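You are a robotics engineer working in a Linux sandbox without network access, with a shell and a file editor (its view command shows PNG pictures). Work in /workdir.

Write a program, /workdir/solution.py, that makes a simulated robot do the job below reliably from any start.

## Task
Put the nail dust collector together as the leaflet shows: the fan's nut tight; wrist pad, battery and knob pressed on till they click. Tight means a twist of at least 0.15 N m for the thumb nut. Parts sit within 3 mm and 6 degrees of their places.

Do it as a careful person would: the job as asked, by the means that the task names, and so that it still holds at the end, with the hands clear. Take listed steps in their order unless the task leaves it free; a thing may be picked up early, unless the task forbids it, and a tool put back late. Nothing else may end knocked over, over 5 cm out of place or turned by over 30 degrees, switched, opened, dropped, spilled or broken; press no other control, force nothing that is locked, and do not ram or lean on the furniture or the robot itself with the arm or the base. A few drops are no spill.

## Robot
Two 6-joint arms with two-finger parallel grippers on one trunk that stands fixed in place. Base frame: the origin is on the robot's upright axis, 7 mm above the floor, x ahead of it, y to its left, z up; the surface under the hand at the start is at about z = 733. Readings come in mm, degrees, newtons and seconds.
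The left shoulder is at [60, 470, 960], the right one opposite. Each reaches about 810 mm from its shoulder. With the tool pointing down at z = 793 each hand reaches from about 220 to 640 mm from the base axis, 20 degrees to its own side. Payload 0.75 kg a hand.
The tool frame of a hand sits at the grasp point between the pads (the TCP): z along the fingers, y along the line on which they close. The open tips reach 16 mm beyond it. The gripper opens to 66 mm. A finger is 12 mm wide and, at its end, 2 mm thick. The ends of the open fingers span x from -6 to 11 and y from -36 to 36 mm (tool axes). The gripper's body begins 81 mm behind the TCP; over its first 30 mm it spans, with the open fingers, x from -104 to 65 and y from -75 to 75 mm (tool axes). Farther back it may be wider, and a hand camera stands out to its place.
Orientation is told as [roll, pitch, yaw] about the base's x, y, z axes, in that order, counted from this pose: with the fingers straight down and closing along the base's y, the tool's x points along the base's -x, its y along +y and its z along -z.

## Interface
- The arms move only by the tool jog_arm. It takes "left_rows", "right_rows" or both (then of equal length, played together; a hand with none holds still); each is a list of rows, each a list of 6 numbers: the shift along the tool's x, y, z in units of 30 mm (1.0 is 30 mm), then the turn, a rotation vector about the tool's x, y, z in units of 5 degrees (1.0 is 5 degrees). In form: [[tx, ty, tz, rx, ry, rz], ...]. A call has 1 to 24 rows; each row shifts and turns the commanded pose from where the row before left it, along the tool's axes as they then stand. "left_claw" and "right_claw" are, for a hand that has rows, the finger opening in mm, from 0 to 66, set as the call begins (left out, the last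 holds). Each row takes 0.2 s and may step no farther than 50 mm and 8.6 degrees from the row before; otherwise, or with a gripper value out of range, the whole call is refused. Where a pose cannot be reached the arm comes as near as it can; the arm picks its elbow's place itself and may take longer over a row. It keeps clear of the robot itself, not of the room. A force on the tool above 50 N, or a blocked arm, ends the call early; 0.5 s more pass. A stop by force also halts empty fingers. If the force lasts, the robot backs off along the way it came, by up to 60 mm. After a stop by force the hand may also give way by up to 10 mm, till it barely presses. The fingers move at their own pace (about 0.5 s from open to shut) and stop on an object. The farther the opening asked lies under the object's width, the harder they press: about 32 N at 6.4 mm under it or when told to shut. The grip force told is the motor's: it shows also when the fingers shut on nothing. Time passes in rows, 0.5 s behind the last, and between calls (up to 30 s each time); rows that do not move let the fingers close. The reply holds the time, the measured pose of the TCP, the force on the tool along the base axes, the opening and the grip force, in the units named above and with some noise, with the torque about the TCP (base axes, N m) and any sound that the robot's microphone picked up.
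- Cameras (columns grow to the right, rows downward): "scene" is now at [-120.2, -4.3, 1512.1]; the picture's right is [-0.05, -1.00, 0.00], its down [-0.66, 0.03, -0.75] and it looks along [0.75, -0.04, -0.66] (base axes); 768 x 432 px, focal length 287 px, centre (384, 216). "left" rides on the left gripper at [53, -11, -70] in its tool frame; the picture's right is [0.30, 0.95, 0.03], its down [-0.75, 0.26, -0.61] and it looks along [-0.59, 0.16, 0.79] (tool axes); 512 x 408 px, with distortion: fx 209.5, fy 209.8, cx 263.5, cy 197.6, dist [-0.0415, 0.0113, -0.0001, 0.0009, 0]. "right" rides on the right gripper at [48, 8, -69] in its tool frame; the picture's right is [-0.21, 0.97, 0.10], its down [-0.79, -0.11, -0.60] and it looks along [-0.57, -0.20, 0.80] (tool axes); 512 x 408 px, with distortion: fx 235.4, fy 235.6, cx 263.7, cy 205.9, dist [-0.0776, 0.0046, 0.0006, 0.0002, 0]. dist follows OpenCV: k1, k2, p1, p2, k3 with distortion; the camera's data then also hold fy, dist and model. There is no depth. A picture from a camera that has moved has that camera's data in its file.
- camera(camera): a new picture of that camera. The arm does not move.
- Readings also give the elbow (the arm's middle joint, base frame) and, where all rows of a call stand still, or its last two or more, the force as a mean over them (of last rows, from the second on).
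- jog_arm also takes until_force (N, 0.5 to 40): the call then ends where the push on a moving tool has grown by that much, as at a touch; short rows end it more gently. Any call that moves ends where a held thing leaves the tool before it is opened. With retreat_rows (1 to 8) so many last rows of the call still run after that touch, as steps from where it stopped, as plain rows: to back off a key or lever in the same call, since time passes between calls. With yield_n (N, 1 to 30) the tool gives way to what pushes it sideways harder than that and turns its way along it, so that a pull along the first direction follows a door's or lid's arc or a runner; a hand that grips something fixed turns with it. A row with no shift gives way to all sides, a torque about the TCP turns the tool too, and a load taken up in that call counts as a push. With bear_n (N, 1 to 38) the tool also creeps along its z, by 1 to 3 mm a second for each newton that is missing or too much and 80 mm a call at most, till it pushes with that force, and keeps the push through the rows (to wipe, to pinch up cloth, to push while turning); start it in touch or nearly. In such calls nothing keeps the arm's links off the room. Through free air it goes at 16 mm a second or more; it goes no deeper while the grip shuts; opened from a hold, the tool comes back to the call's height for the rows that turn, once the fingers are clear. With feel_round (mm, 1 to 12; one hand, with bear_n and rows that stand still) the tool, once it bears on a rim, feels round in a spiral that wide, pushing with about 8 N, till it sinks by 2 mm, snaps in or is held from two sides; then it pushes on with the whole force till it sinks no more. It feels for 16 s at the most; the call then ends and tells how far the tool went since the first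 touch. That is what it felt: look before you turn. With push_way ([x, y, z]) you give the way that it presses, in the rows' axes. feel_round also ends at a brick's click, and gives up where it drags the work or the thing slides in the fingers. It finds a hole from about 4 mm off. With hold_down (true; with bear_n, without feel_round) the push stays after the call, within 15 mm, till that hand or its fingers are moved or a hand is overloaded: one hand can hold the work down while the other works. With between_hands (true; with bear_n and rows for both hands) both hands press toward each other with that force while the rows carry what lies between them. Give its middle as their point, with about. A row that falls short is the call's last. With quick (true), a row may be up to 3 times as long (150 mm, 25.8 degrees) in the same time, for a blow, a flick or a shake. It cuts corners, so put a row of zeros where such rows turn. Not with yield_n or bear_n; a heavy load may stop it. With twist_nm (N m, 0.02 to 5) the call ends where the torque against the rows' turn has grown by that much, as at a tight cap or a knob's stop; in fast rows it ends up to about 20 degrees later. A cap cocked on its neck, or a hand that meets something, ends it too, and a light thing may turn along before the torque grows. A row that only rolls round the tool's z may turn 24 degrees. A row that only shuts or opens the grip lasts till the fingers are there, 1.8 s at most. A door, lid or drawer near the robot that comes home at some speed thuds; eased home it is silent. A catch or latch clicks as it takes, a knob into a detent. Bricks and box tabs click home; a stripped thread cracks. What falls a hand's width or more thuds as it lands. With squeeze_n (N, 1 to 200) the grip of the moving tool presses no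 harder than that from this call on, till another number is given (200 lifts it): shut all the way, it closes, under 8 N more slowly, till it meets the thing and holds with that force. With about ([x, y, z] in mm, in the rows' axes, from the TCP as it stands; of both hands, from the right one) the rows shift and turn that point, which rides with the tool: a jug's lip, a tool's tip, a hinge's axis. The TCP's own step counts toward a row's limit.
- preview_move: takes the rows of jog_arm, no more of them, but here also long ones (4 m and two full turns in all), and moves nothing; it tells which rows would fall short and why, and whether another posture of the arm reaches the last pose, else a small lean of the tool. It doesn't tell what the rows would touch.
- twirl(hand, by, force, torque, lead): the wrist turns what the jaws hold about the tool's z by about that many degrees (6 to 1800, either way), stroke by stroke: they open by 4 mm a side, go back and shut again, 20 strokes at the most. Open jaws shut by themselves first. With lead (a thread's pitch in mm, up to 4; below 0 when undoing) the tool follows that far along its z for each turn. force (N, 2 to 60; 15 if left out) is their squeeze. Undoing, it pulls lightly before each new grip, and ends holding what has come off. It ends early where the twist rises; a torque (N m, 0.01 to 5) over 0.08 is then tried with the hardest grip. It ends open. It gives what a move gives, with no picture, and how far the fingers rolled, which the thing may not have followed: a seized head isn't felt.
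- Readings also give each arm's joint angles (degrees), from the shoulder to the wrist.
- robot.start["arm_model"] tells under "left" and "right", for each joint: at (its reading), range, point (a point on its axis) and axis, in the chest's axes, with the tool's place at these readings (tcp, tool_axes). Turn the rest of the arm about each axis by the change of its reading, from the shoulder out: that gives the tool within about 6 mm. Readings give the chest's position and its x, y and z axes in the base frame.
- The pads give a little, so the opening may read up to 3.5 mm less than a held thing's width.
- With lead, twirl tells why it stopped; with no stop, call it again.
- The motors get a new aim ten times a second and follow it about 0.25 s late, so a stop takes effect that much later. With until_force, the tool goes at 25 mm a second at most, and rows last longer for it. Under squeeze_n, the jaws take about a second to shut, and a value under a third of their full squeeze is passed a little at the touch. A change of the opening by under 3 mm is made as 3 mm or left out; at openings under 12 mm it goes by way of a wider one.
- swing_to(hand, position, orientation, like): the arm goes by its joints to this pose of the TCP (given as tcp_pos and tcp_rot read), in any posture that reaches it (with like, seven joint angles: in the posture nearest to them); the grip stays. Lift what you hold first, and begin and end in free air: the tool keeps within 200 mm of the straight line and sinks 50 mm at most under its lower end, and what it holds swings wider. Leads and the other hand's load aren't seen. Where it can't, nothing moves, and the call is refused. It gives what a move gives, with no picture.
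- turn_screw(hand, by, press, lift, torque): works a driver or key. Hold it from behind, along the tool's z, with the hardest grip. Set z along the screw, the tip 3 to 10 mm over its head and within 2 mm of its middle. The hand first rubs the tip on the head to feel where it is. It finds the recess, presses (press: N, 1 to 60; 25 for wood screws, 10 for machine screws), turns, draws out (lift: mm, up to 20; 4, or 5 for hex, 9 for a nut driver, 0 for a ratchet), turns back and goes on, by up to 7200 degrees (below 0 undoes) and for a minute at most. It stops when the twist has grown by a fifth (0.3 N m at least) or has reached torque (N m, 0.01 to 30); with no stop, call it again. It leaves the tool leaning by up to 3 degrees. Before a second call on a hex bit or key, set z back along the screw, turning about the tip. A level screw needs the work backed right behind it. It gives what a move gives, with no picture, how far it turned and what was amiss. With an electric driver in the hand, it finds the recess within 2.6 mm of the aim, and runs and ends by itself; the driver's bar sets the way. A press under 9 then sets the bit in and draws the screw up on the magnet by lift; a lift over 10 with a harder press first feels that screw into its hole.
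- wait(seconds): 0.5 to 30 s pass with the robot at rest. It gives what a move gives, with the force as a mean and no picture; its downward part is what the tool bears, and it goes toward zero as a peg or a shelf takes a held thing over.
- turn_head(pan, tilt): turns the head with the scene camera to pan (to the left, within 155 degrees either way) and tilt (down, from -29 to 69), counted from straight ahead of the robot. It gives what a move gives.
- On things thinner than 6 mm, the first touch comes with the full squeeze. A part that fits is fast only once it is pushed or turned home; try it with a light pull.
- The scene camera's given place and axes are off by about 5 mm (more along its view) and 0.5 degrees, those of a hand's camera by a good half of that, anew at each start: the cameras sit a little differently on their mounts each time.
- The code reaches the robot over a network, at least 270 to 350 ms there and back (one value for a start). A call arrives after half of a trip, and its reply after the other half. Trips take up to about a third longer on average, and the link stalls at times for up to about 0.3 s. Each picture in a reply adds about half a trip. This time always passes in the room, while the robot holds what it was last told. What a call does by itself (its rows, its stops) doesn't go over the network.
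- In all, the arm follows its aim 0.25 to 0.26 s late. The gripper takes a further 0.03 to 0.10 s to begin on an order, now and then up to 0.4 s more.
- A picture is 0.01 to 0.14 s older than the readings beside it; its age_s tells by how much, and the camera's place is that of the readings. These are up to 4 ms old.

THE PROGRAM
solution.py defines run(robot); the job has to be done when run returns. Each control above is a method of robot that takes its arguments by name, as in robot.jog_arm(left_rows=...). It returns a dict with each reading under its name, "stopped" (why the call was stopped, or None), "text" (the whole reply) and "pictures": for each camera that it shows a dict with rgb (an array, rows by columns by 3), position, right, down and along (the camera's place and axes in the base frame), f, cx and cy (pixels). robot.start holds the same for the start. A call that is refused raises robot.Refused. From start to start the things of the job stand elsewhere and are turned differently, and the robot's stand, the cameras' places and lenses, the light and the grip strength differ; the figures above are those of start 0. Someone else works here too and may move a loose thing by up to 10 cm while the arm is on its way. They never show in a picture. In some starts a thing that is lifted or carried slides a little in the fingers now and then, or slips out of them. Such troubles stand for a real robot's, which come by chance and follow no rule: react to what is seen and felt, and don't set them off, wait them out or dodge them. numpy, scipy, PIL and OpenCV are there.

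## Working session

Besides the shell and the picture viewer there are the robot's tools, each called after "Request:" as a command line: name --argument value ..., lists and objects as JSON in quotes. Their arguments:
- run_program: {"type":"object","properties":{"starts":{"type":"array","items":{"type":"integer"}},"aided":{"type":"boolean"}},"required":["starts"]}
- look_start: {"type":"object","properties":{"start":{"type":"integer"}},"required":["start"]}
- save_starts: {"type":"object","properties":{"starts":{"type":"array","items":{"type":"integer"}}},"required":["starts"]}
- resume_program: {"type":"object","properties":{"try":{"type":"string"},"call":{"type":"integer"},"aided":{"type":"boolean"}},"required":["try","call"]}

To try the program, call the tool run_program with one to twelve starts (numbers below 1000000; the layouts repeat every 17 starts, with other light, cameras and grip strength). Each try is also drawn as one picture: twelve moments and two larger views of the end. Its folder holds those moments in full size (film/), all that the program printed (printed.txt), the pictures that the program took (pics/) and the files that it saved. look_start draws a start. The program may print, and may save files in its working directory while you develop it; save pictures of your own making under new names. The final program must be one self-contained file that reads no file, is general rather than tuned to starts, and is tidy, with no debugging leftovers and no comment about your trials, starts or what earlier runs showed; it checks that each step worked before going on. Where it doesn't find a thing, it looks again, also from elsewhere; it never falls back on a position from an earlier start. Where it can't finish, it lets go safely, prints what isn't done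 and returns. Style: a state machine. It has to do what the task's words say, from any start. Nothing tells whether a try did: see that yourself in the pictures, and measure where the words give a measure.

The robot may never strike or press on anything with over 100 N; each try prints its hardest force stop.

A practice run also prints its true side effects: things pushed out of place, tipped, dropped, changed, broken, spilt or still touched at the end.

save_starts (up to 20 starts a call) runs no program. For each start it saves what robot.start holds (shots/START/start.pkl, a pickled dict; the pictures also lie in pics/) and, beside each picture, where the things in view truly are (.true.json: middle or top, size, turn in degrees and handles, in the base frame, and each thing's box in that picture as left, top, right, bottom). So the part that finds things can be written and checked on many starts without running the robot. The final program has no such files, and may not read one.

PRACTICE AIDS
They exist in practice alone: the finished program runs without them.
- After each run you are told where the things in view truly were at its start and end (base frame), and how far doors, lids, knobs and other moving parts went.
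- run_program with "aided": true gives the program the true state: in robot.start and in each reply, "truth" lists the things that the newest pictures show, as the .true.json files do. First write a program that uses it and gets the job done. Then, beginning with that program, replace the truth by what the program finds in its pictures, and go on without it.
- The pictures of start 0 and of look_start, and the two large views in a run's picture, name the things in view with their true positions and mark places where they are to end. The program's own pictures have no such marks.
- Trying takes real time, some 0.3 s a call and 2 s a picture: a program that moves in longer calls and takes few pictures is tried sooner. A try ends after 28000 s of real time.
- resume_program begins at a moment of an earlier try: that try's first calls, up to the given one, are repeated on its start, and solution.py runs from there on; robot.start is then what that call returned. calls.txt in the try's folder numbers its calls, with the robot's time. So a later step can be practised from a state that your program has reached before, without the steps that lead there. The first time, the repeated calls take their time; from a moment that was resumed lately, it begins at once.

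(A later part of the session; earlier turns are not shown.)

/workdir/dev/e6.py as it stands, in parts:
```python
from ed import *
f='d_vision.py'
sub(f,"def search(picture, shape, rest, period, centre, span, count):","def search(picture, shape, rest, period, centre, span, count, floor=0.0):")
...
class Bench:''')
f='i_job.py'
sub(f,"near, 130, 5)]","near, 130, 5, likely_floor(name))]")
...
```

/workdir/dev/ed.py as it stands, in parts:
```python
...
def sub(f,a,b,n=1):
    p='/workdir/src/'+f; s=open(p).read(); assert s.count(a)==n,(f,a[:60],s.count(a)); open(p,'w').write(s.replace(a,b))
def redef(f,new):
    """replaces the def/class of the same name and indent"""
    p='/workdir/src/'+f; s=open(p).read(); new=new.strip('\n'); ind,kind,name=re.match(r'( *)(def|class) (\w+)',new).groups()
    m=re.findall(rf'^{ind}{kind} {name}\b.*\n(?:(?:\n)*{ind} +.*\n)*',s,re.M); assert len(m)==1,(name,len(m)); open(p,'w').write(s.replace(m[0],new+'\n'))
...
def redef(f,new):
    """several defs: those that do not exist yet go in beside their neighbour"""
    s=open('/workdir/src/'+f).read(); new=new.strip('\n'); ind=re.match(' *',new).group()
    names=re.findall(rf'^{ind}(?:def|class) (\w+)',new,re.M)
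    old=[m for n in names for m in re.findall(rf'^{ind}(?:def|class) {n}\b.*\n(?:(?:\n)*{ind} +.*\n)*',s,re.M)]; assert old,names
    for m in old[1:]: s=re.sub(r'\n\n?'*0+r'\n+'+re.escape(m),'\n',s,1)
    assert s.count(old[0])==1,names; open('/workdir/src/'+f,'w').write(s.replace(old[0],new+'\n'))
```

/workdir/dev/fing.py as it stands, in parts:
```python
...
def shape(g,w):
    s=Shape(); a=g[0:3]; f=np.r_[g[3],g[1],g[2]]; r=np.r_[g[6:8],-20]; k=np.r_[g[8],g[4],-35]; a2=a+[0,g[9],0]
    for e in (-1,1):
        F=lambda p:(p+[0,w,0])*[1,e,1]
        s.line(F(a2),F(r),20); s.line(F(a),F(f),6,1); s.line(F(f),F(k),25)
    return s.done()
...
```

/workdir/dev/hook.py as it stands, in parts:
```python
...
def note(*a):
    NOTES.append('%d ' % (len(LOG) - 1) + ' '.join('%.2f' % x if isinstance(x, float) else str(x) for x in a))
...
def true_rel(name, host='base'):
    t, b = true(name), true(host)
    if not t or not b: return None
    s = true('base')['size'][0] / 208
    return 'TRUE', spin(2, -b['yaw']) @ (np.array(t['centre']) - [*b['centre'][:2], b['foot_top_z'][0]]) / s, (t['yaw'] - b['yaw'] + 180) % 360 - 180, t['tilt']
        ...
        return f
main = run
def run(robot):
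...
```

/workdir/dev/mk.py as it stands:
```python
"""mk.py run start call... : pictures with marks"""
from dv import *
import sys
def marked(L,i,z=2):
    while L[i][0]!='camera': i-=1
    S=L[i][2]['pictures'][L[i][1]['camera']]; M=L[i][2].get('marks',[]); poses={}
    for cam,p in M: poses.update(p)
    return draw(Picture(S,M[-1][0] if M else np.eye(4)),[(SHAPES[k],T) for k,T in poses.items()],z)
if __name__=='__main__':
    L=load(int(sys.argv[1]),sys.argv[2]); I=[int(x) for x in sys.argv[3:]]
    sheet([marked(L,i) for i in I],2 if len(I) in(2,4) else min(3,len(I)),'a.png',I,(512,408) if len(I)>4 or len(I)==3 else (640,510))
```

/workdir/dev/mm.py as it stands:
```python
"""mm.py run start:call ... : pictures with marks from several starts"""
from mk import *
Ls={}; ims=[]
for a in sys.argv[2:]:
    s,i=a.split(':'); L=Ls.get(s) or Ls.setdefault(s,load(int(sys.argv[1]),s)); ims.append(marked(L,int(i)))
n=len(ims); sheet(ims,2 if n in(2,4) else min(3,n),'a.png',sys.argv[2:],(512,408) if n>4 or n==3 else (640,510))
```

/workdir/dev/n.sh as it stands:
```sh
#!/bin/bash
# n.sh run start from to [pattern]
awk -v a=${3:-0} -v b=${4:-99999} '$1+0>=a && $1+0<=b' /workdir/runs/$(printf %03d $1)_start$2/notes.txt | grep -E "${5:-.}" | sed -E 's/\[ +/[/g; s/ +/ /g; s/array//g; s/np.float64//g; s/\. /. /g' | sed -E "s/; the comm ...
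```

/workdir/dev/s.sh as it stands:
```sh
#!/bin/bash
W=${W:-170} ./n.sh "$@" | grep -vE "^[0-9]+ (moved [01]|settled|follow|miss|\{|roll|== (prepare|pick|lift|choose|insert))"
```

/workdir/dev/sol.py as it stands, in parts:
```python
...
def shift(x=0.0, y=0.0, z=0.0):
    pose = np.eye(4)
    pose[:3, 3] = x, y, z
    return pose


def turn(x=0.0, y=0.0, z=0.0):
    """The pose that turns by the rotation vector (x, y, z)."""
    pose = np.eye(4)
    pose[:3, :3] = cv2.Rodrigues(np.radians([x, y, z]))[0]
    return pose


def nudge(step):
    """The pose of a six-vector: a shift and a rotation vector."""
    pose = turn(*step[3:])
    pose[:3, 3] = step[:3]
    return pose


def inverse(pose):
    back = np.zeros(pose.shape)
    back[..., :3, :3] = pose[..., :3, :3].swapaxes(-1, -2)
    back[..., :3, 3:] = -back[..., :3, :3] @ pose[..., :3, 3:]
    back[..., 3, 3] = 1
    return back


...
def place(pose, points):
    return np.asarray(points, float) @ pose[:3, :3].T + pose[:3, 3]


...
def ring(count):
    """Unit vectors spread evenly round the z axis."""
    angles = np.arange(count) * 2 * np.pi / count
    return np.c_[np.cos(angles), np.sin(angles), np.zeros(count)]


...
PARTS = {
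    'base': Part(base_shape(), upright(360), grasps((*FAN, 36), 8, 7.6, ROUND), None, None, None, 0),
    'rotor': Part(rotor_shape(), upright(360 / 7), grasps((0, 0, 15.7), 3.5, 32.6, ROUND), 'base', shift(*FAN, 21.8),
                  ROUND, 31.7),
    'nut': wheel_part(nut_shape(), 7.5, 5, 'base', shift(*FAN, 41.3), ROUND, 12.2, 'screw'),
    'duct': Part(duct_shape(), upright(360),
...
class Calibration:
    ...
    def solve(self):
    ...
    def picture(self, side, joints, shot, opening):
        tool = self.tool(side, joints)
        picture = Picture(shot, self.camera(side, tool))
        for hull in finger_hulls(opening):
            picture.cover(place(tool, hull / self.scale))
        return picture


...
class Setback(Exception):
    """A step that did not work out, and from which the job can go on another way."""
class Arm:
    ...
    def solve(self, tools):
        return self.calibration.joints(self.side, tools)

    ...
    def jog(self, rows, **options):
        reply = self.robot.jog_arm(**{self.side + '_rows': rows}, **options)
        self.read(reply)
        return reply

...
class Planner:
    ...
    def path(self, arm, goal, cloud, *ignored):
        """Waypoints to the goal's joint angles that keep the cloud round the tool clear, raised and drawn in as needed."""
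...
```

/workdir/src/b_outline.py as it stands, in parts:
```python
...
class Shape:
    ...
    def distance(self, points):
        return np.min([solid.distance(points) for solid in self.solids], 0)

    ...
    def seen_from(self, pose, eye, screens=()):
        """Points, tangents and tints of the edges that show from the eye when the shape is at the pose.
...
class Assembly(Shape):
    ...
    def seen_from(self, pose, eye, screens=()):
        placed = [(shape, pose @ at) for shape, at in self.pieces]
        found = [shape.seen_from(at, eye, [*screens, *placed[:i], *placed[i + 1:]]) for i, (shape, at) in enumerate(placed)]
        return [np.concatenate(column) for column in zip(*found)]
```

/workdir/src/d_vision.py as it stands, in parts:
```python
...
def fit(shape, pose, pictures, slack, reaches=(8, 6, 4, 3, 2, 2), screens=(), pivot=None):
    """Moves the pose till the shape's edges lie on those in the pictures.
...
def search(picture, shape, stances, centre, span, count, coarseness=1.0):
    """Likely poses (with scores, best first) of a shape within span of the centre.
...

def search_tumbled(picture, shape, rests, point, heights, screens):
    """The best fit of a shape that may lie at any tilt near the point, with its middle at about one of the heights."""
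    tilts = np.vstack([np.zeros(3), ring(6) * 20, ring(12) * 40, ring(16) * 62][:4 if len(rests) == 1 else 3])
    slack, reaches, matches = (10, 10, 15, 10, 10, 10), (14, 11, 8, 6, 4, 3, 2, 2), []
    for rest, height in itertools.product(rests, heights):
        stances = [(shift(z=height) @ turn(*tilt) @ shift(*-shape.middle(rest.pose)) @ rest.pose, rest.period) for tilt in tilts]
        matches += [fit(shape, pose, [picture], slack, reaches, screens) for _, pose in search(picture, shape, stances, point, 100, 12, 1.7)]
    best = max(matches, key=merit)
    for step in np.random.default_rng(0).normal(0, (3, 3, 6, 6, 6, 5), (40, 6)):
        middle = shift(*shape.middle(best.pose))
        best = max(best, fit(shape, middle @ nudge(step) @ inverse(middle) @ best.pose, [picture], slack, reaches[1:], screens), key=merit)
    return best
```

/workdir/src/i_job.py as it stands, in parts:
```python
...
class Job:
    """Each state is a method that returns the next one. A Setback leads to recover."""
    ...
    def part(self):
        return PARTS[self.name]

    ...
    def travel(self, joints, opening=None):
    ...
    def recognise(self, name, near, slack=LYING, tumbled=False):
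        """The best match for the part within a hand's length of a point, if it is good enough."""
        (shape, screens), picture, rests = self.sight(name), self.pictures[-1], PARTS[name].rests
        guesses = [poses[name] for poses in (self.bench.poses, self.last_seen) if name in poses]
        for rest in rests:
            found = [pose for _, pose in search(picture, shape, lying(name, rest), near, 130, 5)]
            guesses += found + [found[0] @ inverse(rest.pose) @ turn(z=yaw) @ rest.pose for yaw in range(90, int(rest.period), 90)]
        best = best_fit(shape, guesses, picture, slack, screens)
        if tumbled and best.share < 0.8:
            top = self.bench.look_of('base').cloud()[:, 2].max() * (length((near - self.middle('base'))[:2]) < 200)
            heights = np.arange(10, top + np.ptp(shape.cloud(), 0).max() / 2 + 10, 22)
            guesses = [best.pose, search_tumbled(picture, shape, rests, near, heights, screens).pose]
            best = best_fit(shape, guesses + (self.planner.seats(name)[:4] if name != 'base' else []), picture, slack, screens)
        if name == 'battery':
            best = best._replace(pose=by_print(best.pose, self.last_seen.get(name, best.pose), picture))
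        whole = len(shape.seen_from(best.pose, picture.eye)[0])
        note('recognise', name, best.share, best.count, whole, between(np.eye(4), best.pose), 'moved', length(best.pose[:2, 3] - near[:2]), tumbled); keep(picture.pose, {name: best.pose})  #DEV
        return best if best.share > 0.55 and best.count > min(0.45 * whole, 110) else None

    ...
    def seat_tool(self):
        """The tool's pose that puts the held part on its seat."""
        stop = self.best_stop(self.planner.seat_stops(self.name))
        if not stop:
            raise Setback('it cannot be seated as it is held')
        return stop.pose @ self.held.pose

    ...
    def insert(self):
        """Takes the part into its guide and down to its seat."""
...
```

View /workdir/pics/a.png

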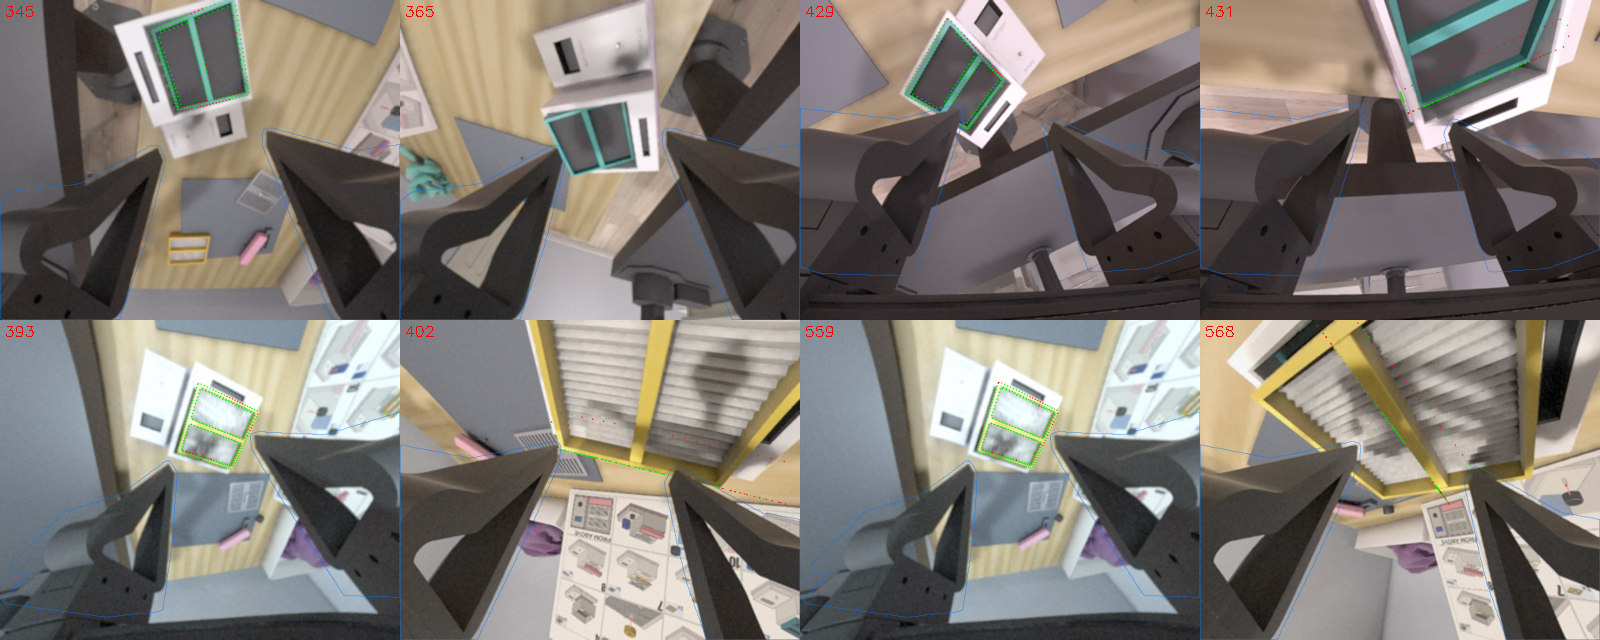

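```bash
cd /workdir/dev && cat > p.py <<'EOF'
from ed import *
redef('d_vision.py','''
def search_tumbled(picture, shape, rests, point, heights, screens):
    """The best fit of a shape that may lie at any tilt near the point, with its middle at about one of the heights."""
    def refined(pose):
        match = fit(shape, pose, [picture], (10, 10, 15, 10, 10, 10), (13, 10, 8, 6, 4, 3, 2, 2), screens)
        points = place(match.pose, shape.samples[:, :3])
        gaps = np.min([points[:, 2] + 5] + [screen.distance(place(inverse(at), points)) for screen, at in screens], 0)
        return match._replace(share=match.share - 3 * np.mean(gaps < -2))

    tilts, matches = np.vstack([np.zeros(3), ring(6) * 20, ring(12) * 40, ring(16) * 62][:4 if len(rests) == 1 else 3]), []
    for rest, height in itertools.product(rests, heights):
        stances = [(shift(z=height) @ turn(*tilt) @ shift(*-shape.middle(rest.pose)) @ rest.pose, rest.period) for tilt in tilts]
        matches += [refined(pose) for _, pose in search(picture, shape, stances, point, 100, 12, 1.7)]
    best = max(matches, key=merit)
    for step in np.random.default_rng(0).normal(0, (3, 3, 6, 6, 6, 5), (40, 6)):
        middle = shift(*shape.middle(best.pose))
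        best = max(best, refined(middle @ nudge(step) @ inverse(middle) @ best.pose), key=merit)
    return best
''')
sub('i_job.py',"if tumbled and best.share < 0.8:","if tumbled and best.share * best.count < 0.75 * len(shape.seen_from(best.pose, picture.eye)[0]):")
EOF
python p.py && cat > t_drop.py <<'EOF'
DROP = list(PARTS)[1:]
def run(robot, job=None, state='survey'):
    job = job or Job(robot); rng = np.random.default_rng(int(abs(robot.start['left_tcp_pos'][0]) * 10) + SEED); todo = list(DROP); insert = Job.insert
    def dropping(self):
        if self.name not in todo: return insert(self)
        todo.remove(self.name); arm = self.arm; r = rng.choice([4, 15, 40]); off = ring(36)[rng.integers(36)] * r
        self.travel(arm.solve(shift(*off[:2], self.part.entry + rng.uniform(25, 50)) @ self.seat_tool()))
        arm.jog([[0.0] * 6] * 5, **{arm.side + '_claw': arm.opening + 9}); arm.jog([[0.0] * 6] * 5, **{arm.side + '_claw': 0.0})
        note('DROPPED', self.name, r, true_rel(self.name)); self.rounds[len(self.to_do)] = 9
        raise Setback('test drop')
    dropping.__name__ = 'insert'; Job.insert = dropping
    job.run(getattr(job, state))
SEED = 0
EOF
sed -i 's/^main = run/main = run\n_print = print\ndef print(*a):\n    if not NOTES or "assembled" in a[0] or "Not done" in a[0] or "Error" in a[0]: _print(*a)/' hook.py
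python build.py t_drop.py hook.py && python -c "import sol" && python -c "
import sys; sys.path.insert(0,'/workdir'); import solution"
```

```text
(no output)
```

Request:
run_program --starts '[4,11,14,15,16,1]' --aided true

```text
start 4: the program ran to its end; ended at 2450 s after 918 calls; force stops 0; side effects: none; picture: runs/034_start4/film.png
truly, at the start (base frame, mm): dust collector base middle [421.0, 33.0, 766.0], turned 107.0 degrees; black fan rotor middle [640.0, -331.0, 755.0], turned -89.0 degrees; white fan duct middle [485.0, 457.0, 784.0], turned -76.0 degrees; teal carbon filter middle [390.0, -204.0, 752.0], turned -109.0 degrees; yellow pleated filter middle [437.0, 262.0, 753.0], turned 101.0 degrees; metal grille middle [627.0, -80.0, 751.0], turned 86.0 degrees; thumb nut middle [363.0, 153.0, 746.0], turned -176.0 degrees; pink wrist pad middle [710.0, -266.0, 758.0], turned -12.0 degrees; blue battery pack middle [490.0, -272.0, 757.0], turned -30.0 degrees; black speed knob middle [633.0, 258.0, 754.0], turned 179.0 degrees; filter board middle [483.0, 336.0, 749.0], turned -72.0 degrees
truly, at the end (base frame, mm): dust collector base middle [360.0, 1.0, 766.0], turned 99.0 degrees; white fan duct middle [366.0, -36.0, 795.0], turned 99.0 degrees; yellow pleated filter middle [354.0, -39.0, 824.0], turned -81.0 degrees; metal grille middle [355.0, -39.0, 839.0], turned 99.0 degrees; pink wrist pad middle [422.0, -28.0, 838.0], turned 99.0 degrees; black speed knob middle [633.0, 258.0, 754.0], turned 179.0 degrees; filter board middle [483.0, 336.0, 749.0], turned -72.0 degrees; duct board middle [558.0, -258.0, 747.0], turned -90.0 degrees
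Not done: battery, knob, grille

start 11: the program ran to its end; ended at 603 s after 231 calls; force stops 0; side effects: none; picture: runs/034_start11/film.png
truly, at the start (base frame, mm): dust collector base middle [438.0, -78.0, 765.0], turned -174.0 degrees; black fan rotor middle [592.0, 137.0, 754.0], turned -125.0 degrees; white fan duct middle [630.0, 324.0, 782.0], turned -26.0 degrees; teal carbon filter middle [468.0, -247.0, 752.0], turned -16.0 degrees; yellow pleated filter middle [425.0, -400.0, 752.0], turned 92.0 degrees; metal grille middle [658.0, -201.0, 749.0], turned 110.0 degrees; thumb nut middle [373.0, 52.0, 745.0], turned 108.0 degrees; pink wrist pad middle [560.0, -413.0, 760.0], turned -6.0 degrees; blue battery pack middle [406.0, 237.0, 756.0], turned -126.0 degrees; black speed knob middle [710.0, -404.0, 747.0], turned 18.0 degrees; duct board middle [513.0, 237.0, 746.0], turned -102.0 degrees; filter board middle [530.0, -370.0, 748.0], turned -97.0 degrees
truly, at the end (base frame, mm): dust collector base middle [438.0, -78.0, 765.0], turned -174.0 degrees; black fan rotor middle [474.0, -97.0, 793.0], turned 171.0 degrees; white fan duct middle [630.0, 324.0, 782.0], turned -26.0 degrees; teal carbon filter middle [468.0, -246.0, 752.0], turned -16.0 degrees; yellow pleated filter middle [422.0, -396.0, 752.0], turned 92.0 degrees; metal grille middle [658.0, -201.0, 749.0], turned 110.0 degrees; thumb nut middle [373.0, 52.0, 745.0], turned 108.0 degrees; pink wrist pad middle [560.0, -413.0, 760.0], turned -6.0 degrees; blue battery pack middle [406.0, 237.0, 756.0], turned -126.0 degrees; black speed knob middle [710.0, -404.0, 747.0], turned 18.0 degrees; filter board middle [530.0, -370.0, 748.0], turned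 -97.0 degrees; duct board middle [513.0, 237.0, 746.0], turned -102.0 degrees
Not done: rotor, nut, duct, teal filter, yellow filter, grille, pad, battery, knob

start 14: the program ran to its end; ended at 873 s after 307 calls; force stops 0; side effects: none; picture: runs/034_start14/film.png
truly, at the start (base frame, mm): dust collector base middle [457.0, -75.0, 769.0], turned -79.0 degrees; black fan rotor middle [522.0, 126.0, 758.0], turned -4.0 degrees; white fan duct middle [481.0, 379.0, 785.0], turned 25.0 degrees; teal carbon filter middle [357.0, -456.0, 756.0], turned -86.0 degrees; yellow pleated filter middle [506.0, -281.0, 756.0], turned 174.0 degrees; metal grille middle [342.0, -308.0, 756.0], turned 107.0 degrees; thumb nut middle [309.0, 56.0, 749.0], turned -80.0 degrees; pink wrist pad middle [526.0, -458.0, 766.0], turned 92.0 degrees; blue battery pack middle [405.0, 207.0, 760.0], turned -177.0 degrees; black speed knob middle [483.0, -465.0, 757.0], turned 173.0 degrees; duct board middle [460.0, 204.0, 750.0], turned -85.0 degrees; filter board middle [424.0, -396.0, 752.0], turned -88.0 degrees; leaflet middle [737.0, -158.0, 875.0], turned -95.0 degrees
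truly, at the end (base frame, mm): dust collector base middle [357.0, -97.0, 769.0], turned -64.0 degrees; black fan rotor middle [350.0, -58.0, 775.0], turned -174.0 degrees; white fan duct middle [481.0, 379.0, 785.0], turned 25.0 degrees; teal carbon filter middle [359.0, -454.0, 756.0], turned -86.0 degrees; yellow pleated filter middle [508.0, -278.0, 756.0], turned 174.0 degrees; metal grille middle [354.0, -305.0, 756.0], turned 107.0 degrees; thumb nut middle [398.0, -75.0, 772.0], turned -1.0 degrees; pink wrist pad middle [530.0, -456.0, 766.0], turned 92.0 degrees; blue battery pack middle [405.0, 207.0, 760.0], turned -177.0 degrees; black speed knob middle [485.0, -463.0, 757.0], turned 174.0 degrees; filter board middle [428.0, -394.0, 752.0], turned -88.0 degrees; duct board middle [460.0, 204.0, 750.0], turned -85.0 degrees
Not done: nut, duct, teal filter, yellow filter, grille, pad, battery, knob

start 15: the program ran to its end; ended at 1264 s after 495 calls; force stops 0; side effects: none; picture: runs/034_start15/film.png
truly, at the start (base frame, mm): dust collector base middle [458.0, -110.0, 762.0], turned -177.0 degrees; black fan rotor middle [457.0, 124.0, 751.0], turned -11.0 degrees; white fan duct middle [498.0, 362.0, 778.0], turned 75.0 degrees; teal carbon filter middle [480.0, -308.0, 749.0], turned -173.0 degrees; yellow pleated filter middle [375.0, -499.0, 749.0], turned -20.0 degrees; metal grille middle [297.0, -367.0, 749.0], turned -93.0 degrees; thumb nut middle [374.0, 65.0, 742.0], turned -171.0 degrees; pink wrist pad middle [542.0, -441.0, 759.0], turned 97.0 degrees; blue battery pack middle [327.0, 288.0, 753.0], turned 33.0 degrees; black speed knob middle [464.0, -503.0, 750.0], turned -168.0 degrees; duct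 board middle [430.0, 214.0, 743.0], turned -90.0 degrees; filter board middle [437.0, -390.0, 745.0], turned -83.0 degrees; leaflet middle [719.0, -42.0, 869.0], turned -94.0 degrees
truly, at the end (base frame, mm): dust collector base middle [356.0, -47.0, 762.0], turned 173.0 degrees; black fan rotor middle [392.0, -63.0, 767.0], turned 11.0 degrees; white fan duct middle [490.0, -265.0, 779.0], turned 130.0 degrees; teal carbon filter middle [481.0, -272.0, 795.0], turned -50.0 degrees; yellow pleated filter middle [377.0, -498.0, 749.0], turned -20.0 degrees; metal grille middle [299.0, -365.0, 749.0], turned -93.0 degrees; thumb nut middle [392.0, -63.0, 783.0], turned -42.0 degrees; pink wrist pad middle [545.0, -441.0, 759.0], turned 96.0 degrees; blue battery pack middle [327.0, 288.0, 753.0], turned 33.0 degrees; black speed knob middle [465.0, -501.0, 750.0], turned -169.0 degrees; filter board middle [439.0, -387.0, 745.0], turned -84.0 degrees; duct board middle [430.0, 214.0, 743.0], turned -90.0 degrees
Not done: teal filter, yellow filter, grille, pad, battery, knob

start 16: the program ran to its end; ended at 735 s after 235 calls; force stops 0; side effects: none; picture: runs/034_start16/film.png
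truly, at the start (base frame, mm): dust collector base middle [420.0, -72.0, 765.0], turned 175.0 degrees; black fan rotor middle [573.0, 52.0, 754.0], turned 19.0 degrees; white fan duct middle [610.0, 270.0, 781.0], turned -59.0 degrees; teal carbon filter middle [341.0, -312.0, 752.0], turned -162.0 degrees; yellow pleated filter middle [488.0, -329.0, 752.0], turned 81.0 degrees; metal grille middle [344.0, -465.0, 752.0], turned 163.0 degrees; thumb nut middle [442.0, -438.0, 751.0], turned -119.0 degrees; pink wrist pad middle [517.0, -460.0, 762.0], turned 90.0 degrees; blue battery pack middle [391.0, 185.0, 756.0], turned 0.0 degrees; black speed knob middle [369.0, 54.0, 753.0], turned -31.0 degrees; filter board middle [418.0, -397.0, 748.0], turned -90.0 degrees; duct board middle [479.0, 168.0, 746.0], turned -96.0 degrees
truly, at the end (base frame, mm): dust collector base middle [417.0, -75.0, 765.0], turned 173.0 degrees; black fan rotor middle [452.0, -90.0, 770.0], turned 131.0 degrees; white fan duct middle [610.0, 270.0, 781.0], turned -59.0 degrees; teal carbon filter middle [341.0, -312.0, 752.0], turned -162.0 degrees; yellow pleated filter middle [488.0, -329.0, 752.0], turned 81.0 degrees; metal grille middle [344.0, -465.0, 752.0], turned 163.0 degrees; thumb nut middle [648.0, -50.0, 745.0], turned 148.0 degrees; pink wrist pad middle [517.0, -460.0, 762.0], turned 90.0 degrees; blue battery pack middle [391.0, 185.0, 756.0], turned 0.0 degrees; black speed knob middle [369.0, 54.0, 753.0], turned -31.0 degrees; filter board middle [418.0, -397.0, 748.0], turned -90.0 degrees
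Not done: nut, duct, teal filter, yellow filter, grille, pad, battery, knob

start 1: the program ran to its end; ended at 724 s after 256 calls; force stops 0; side effects: none; picture: runs/034_start1/film.png
truly, at the start (base frame, mm): dust collector base middle [479.0, -39.0, 763.0], turned -87.0 degrees; black fan rotor middle [563.0, 155.0, 751.0], turned 128.0 degrees; white fan duct middle [584.0, 414.0, 779.0], turned 15.0 degrees; teal carbon filter middle [333.0, -243.0, 749.0], turned 163.0 degrees; yellow pleated filter middle [402.0, -399.0, 749.0], turned -147.0 degrees; metal grille middle [538.0, -219.0, 749.0], turned 148.0 degrees; thumb nut middle [300.0, 8.0, 742.0], turned -158.0 degrees; pink wrist pad middle [641.0, -392.0, 757.0], turned -96.0 degrees; blue battery pack middle [378.0, 266.0, 753.0], turned 81.0 degrees; black speed knob middle [679.0, -263.0, 745.0], turned 56.0 degrees; duct board middle [458.0, 260.0, 743.0], turned -91.0 degrees
truly, at the end (base frame, mm): dust collector base middle [358.0, -18.0, 763.0], turned -72.0 degrees; black fan rotor middle [357.0, 22.0, 768.0], turned 6.0 degrees; white fan duct middle [584.0, 414.0, 779.0], turned 15.0 degrees; teal carbon filter middle [333.0, -243.0, 749.0], turned 163.0 degrees; yellow pleated filter middle [402.0, -399.0, 749.0], turned -147.0 degrees; metal grille middle [538.0, -219.0, 749.0], turned 148.0 degrees; thumb nut middle [357.0, 22.0, 791.0], turned -153.0 degrees; pink wrist pad middle [641.0, -392.0, 757.0], turned -96.0 degrees; blue battery pack middle [378.0, 266.0, 753.0], turned 81.0 degrees; black speed knob middle [679.0, -263.0, 745.0], turned 56.0 degrees; filter board middle [490.0, -317.0, 745.0], turned -83.0 degrees; duct board middle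 [458.0, 260.0, 743.0], turned -91.0 degrees
Not done: nut, duct, teal filter, yellow filter, grille, pad, battery, knob
```

```bash
cd /workdir/dev && cat > u.sh <<'EOF'
#!/bin/bash
# u.sh run : drops and setbacks of each start
for d in /workdir/runs/$(printf %03d $1)_start*; do s=${d##*start}; echo -n "[$s] "; ./n.sh $1 $s 0 99999 "SETBACK|DROPPED|Error" | sed -E 's/SETBACK //; s/stopped in row [0-9]+ \([a-z]+ hand\): //; s/ \(the readings.*//' | awk '{k=$0; sub(/^[0-9]+ /,"",k); if(k=="test drop") next; if(k==p){n++} else {if(n) printf " x%d",n+1; n=0; printf " | %s",$0}; p=k} END{if(n) printf " x%d",n+1; print ""}'; done
EOF
chmod +x u.sh; ./u.sh 34
```

```text
[1]  | 107 DROPPED rotor 40 (T([-61.7, 114.1, 19.1]), 108.0, 14) | 172 DROPPED nut 4 (T([-38.5, 11.5, 55.3]), -81.0, 0) | 184 it is not where it was x2 | 223 out of reach | 235 it is not where it was | 253 it is not in the fingers
[11]  | 54 DROPPED rotor 4 (T([-34.5, 23.1, 55.1]), -15.0, 53) | 120 something is in the way | 144 it is not where it was x3 | 226 something is in the way
[14]  | 77 DROPPED rotor 4 (T([-23.1, -5.2, 50.5]), 39.0, 40) | 100 it is not where it was | 173 DROPPED nut 4 (T([-1.8, 46.9, 29.3]), 63.0, 147) | 196 it is not where it was | 209 no grasp reaches it | 234 something is in the way x2 | 304 it is not in the fingers
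[15]  | 82 DROPPED rotor 40 (T([-32.5, 105.2, 21.5]), 163.0, 18) | 164 DROPPED nut 15 (T([-57. , 224.8, 18.4]), 55.0, 90) | 324 DROPPED duct 4 (T([-31.9, -0.8, 59.4]), -1.0, 4) | 392 DROPPED teal filter 15 (T([-38.6, 11.8, 71.7]), -180.0, 5) | 419 the collector is not where it was x4 | 441 the held thing left the tool | 454 it is not where it was | 467 no grasp reaches it x3
[16]  | 53 DROPPED rotor 4 (T([-41.5, 27.2, 54.3]), -168.0, 43) | 106 no grasp reaches it x2 | 140 DROPPED nut 15 (T([-231.8, -54.3, 6.1]), -25.0, 0) | 160 no grasp reaches it | 174 it is not where it was | 204 it is not in the fingers | 221 it is not where it was | 231 no grasp reaches it
[4]  | 75 DROPPED rotor 4 (T([-39.2, 11.9, 31.3]), 173.0, 0) | 108 DROPPED nut 15 (T([16.4, 17.3, 30.3]), 103.0, 134) | 249 DROPPED duct 40 (T([-71.2, -27.7, 63.6]), 1.0, 8) | 304 DROPPED teal filter 15 (T([-27.7, 12.6, 85.8]), 179.0, 22) | 367 DROPPED yellow filter 40 (T([-2.2, -0.7, 102. ]), -180.0, 0) | 463 it is not in the fingers | 487 DROPPED grille 40 (T([-60 , 47.3, 102. ]), -1.0, 0) | 571 DROPPED pad 15 (T([-50 , -63.6, 110.1]), 0.0, 0) | 669 DROPPED battery 4 (T([262.1, 357.2, -689.6]), -19.0, 90) | 692 it is not where it was | 744 no grasp reaches it x2 | 859 it is not where it was | 914 no grasp reaches it
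```

```bash
cd /workdir/dev && export W=130; F="near|host|track base|== |view"; ./s.sh 34 1 172 256 | grep -vE "$F" | head -30; ./s.sh 34 11 54 146 | grep -vE "$F" | head -40; python mm.py 34 1:179 1:184 11:62 11:112 14:190 14:196 15:419 16:104 16:174
```

```text
172 DROPPED nut 4 (T([-38.5, 11.5, 55.3]), -81.0, 0)
172 SETBACK test drop
178 recognise nut 0.55 38 38 [477. -224.8 16.2 25. 87.5 -25. ] moved 46.59 False
180 track nut 0.39 0.58 36 all 0.47 36 [-3. -2.2 6.9 1.2 -1.4 4. ]
180 relay 9.16 Counter({'table': 601, 'seat': 24})
180 plan 9.16 right tilt 43.74 skew (7, 0) at [-10 0 15.2]
184 track nut 0.23 0.29 62 all 0.36 100 [-0.9 -1.6 0 0.1 -1.3 0 ]
184 SETBACK it is not where it was
192 recognise nut 0.54 74 74 [511. -268.1 16.3 -47.9 86.5 43.1] moved 7.46 False
194 recognise nut 0.74 73 73 [479.5 -217.5 45.6 56.6 59.4 20.3] moved 17.84 True
196 track nut 0.39 0.64 39 all 0.56 39 [10.1 8. -7.1 -2.7 -2.2 3.9]
196 plan 4.64 right tilt 40.01 skew (0, 0) at [-3.5 3.5 19.9]
199 track nut 0.08 0.58 73 all 0.62 73 [-1.2 -9.8 12.3 11.7 3. 29.9]
203 track nut 0.14 0.14 72 all 0.37 143 [4.7 0.8 0 1.8 -0.5 0.1]
203 SETBACK it is not where it was
210 recognise nut 0.67 73 73 [488.4 -230.9 16. -113. 31.8 106.6] moved 55.07 False
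212 track nut 0.55 0.70 73 all 0.79 73 [-8.6 4.6 2.5 -0.1 8.8 0 ]
212 relay 17.98 Counter({'table': 600, 'seat': 24})
212 plan 16.71 right tilt 22.83 skew (0, 0) at [-7.5 0 -5.7]
215 track nut 0.29 0.75 73 all 0.75 73 [0.5 -5.5 -2.8 0.1 -12.1 0.1]
218 track nut 0.72 0.74 73 all 0.44 145 [2.8 -1. -1.6 0.1 -7.1 0 ]
222 track nut 0.68 0.71 73 all 0.37 217 [3.3 0.8 -1.7 0.3 -8. 0 ]
223 SETBACK out of reach
230 recognise nut 0.58 73 73 [491.7 -225.6 16. -113.8 32. 105.9] moved 50.96 False
232 track nut 0.63 0.68 73 all 0.70 73 [-8.4 -0.2 2.3 0.1 8.7 0 ]
232 relay 13.29 Counter({'table': 602, 'seat': 24})
232 plan 13.29 right tilt 59.42 skew (14, 15) at [-9.7 2.6 15.2]
235 track nut 0.27 0.30 70 all 0.39 116 [0.4 -1.4 -0.9 -0.7 4.3 -0.1]
235 SETBACK it is not where it was
242 recognise nut 0.62 73 73 [488.6 -230.4 17.1 -113. 31.7 106.7] moved 54.70 False
54 DROPPED rotor 4 (T([-34.5, 23.1, 55.1]), -15.0, 53)
54 SETBACK test drop
62 recognise rotor 0.45 53 159 [485.7 -97.5 2.9 -0.4 0.1 36. ] moved 64.62 False
64 recognise rotor 0.56 108 142 [477.5 -172.4 31.5 51.3 -35.8 34.7] moved 81.26 True
66 track rotor 0.35 0.42 98 all 0.36 195 [4.3 -1. 0 -2.9 5.2 4.9]
68 recognise rotor 0.56 32 119 [470.4 -168.6 29.9 51.2 -37.5 32.6] moved 336.91 True
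70 recognise rotor 0.47 146 147 [456.5 -151.2 56.4 30.8 -33.4 43.9] moved 69.12 True
72 recognise rotor 0.52 143 144 [494.1 -170 34.8 41.2 -36.1 48.2] moved 101.20 True
74 recognise rotor 0.45 112 112 [469.3 -104.4 78.1 53.2 -37. 5.2] moved 12.78 True
76 recognise rotor 0.47 102 122 [482.1 -165.7 34.2 55.3 -77.2 55.3] moved 329.94 True
78 recognise rotor 0.45 106 106 [474.5 -141.3 74.9 41.8 -21.6 21.9] moved 55.67 True
80 recognise rotor 0.59 143 143 [475.8 -96. 68.1 28.9 -23.5 46.5] moved 74.14 True
82 track rotor 0.25 0.22 132 all 0.37 276 [0 -0.1 0 0.3 0 3.1]
84 recognise rotor 0.47 49 160 [475.1 -80.4 2.4 -0.1 1. 41.1] moved 74.18 False
86 recognise rotor 0.00 0 112 [475.8 -96. 68.1 28.9 -23.5 46.5] moved 371.00 False
88 recognise rotor 0.44 151 153 [417.9 -366.5 2.7 2.2 1.2 13.8] moved 103.64 False
90 recognise rotor 0.00 0 111 [475.8 -96. 68.1 28.9 -23.5 46.5] moved 352.31 False
93 recognise rotor 0.52 157 157 [442.1 -448.2 2.1 -1.7 2.6 33.1] moved 122.07 False
95 recognise rotor 0.51 152 152 [482.4 -86.6 52.9 -3.2 2.7 -45.4] moved 244.93 False
97 recognise rotor 0.41 56 159 [440.1 -93.3 2.8 -0.1 0.4 5.1] moved 120.16 False
99 recognise rotor 0.00 0 148 [475.8 -96. 68.1 28.9 -23.5 46.5] moved 242.60 False
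101 recognise rotor 0.00 0 145 [475.8 -96. 68.1 28.9 -23.5 46.5] moved 397.74 False
105 recognise rotor 0.00 0 113 [475.8 -96. 68.1 28.9 -23.5 46.5] moved 567.76 False
108 recognise rotor 0.64 159 159 [435.9 -396.7 2.5 0 0 3.4] moved 69.21 False
110 track rotor 0.48 0.58 159 all 0.55 159 [11.3 8.8 -2. 0 0 -6.2]
110 relay 17.35 Counter({'table': 162, 'seat': 24})
110 plan 17.35 right tilt 30.01 skew (14, -30) at [6.3 -6.3 27.1]
113 track rotor 0.42 0.55 145 all 0.53 146 [3.7 0.9 -4.2 2.7 2.6 4.1]
120 SETBACK something is in the way
127 recognise rotor 0.64 157 157 [660.7 -180.6 2.1 0 0 29.3] moved 146.84 False
129 track rotor 0.42 0.45 158 all 0.50 316 [-1.6 -1.1 1.2 -5.9 3.6 -0.2]
131 recognise rotor 0.60 161 161 [431.2 -394.4 -0.7 0 0 5.1] moved 22.17 True
133 track rotor 0.51 0.50 159 all 0.59 319 [1. 1.8 2.3 3.8 -2.5 -0.5]
133 plan 3.48 right tilt 5.47 skew (0, 0) at [2.6 4.5 28.5]
137 track rotor 0.40 0.53 152 all 0.52 470 [0.7 -0.3 2.9 -0.9 -0.2 1.4]
144 track rotor 0.42 0.43 145 all 0.40 456 [1.1 0.6 -2.7 5.7 0.9 0.3]
144 SETBACK it is not where it was
```

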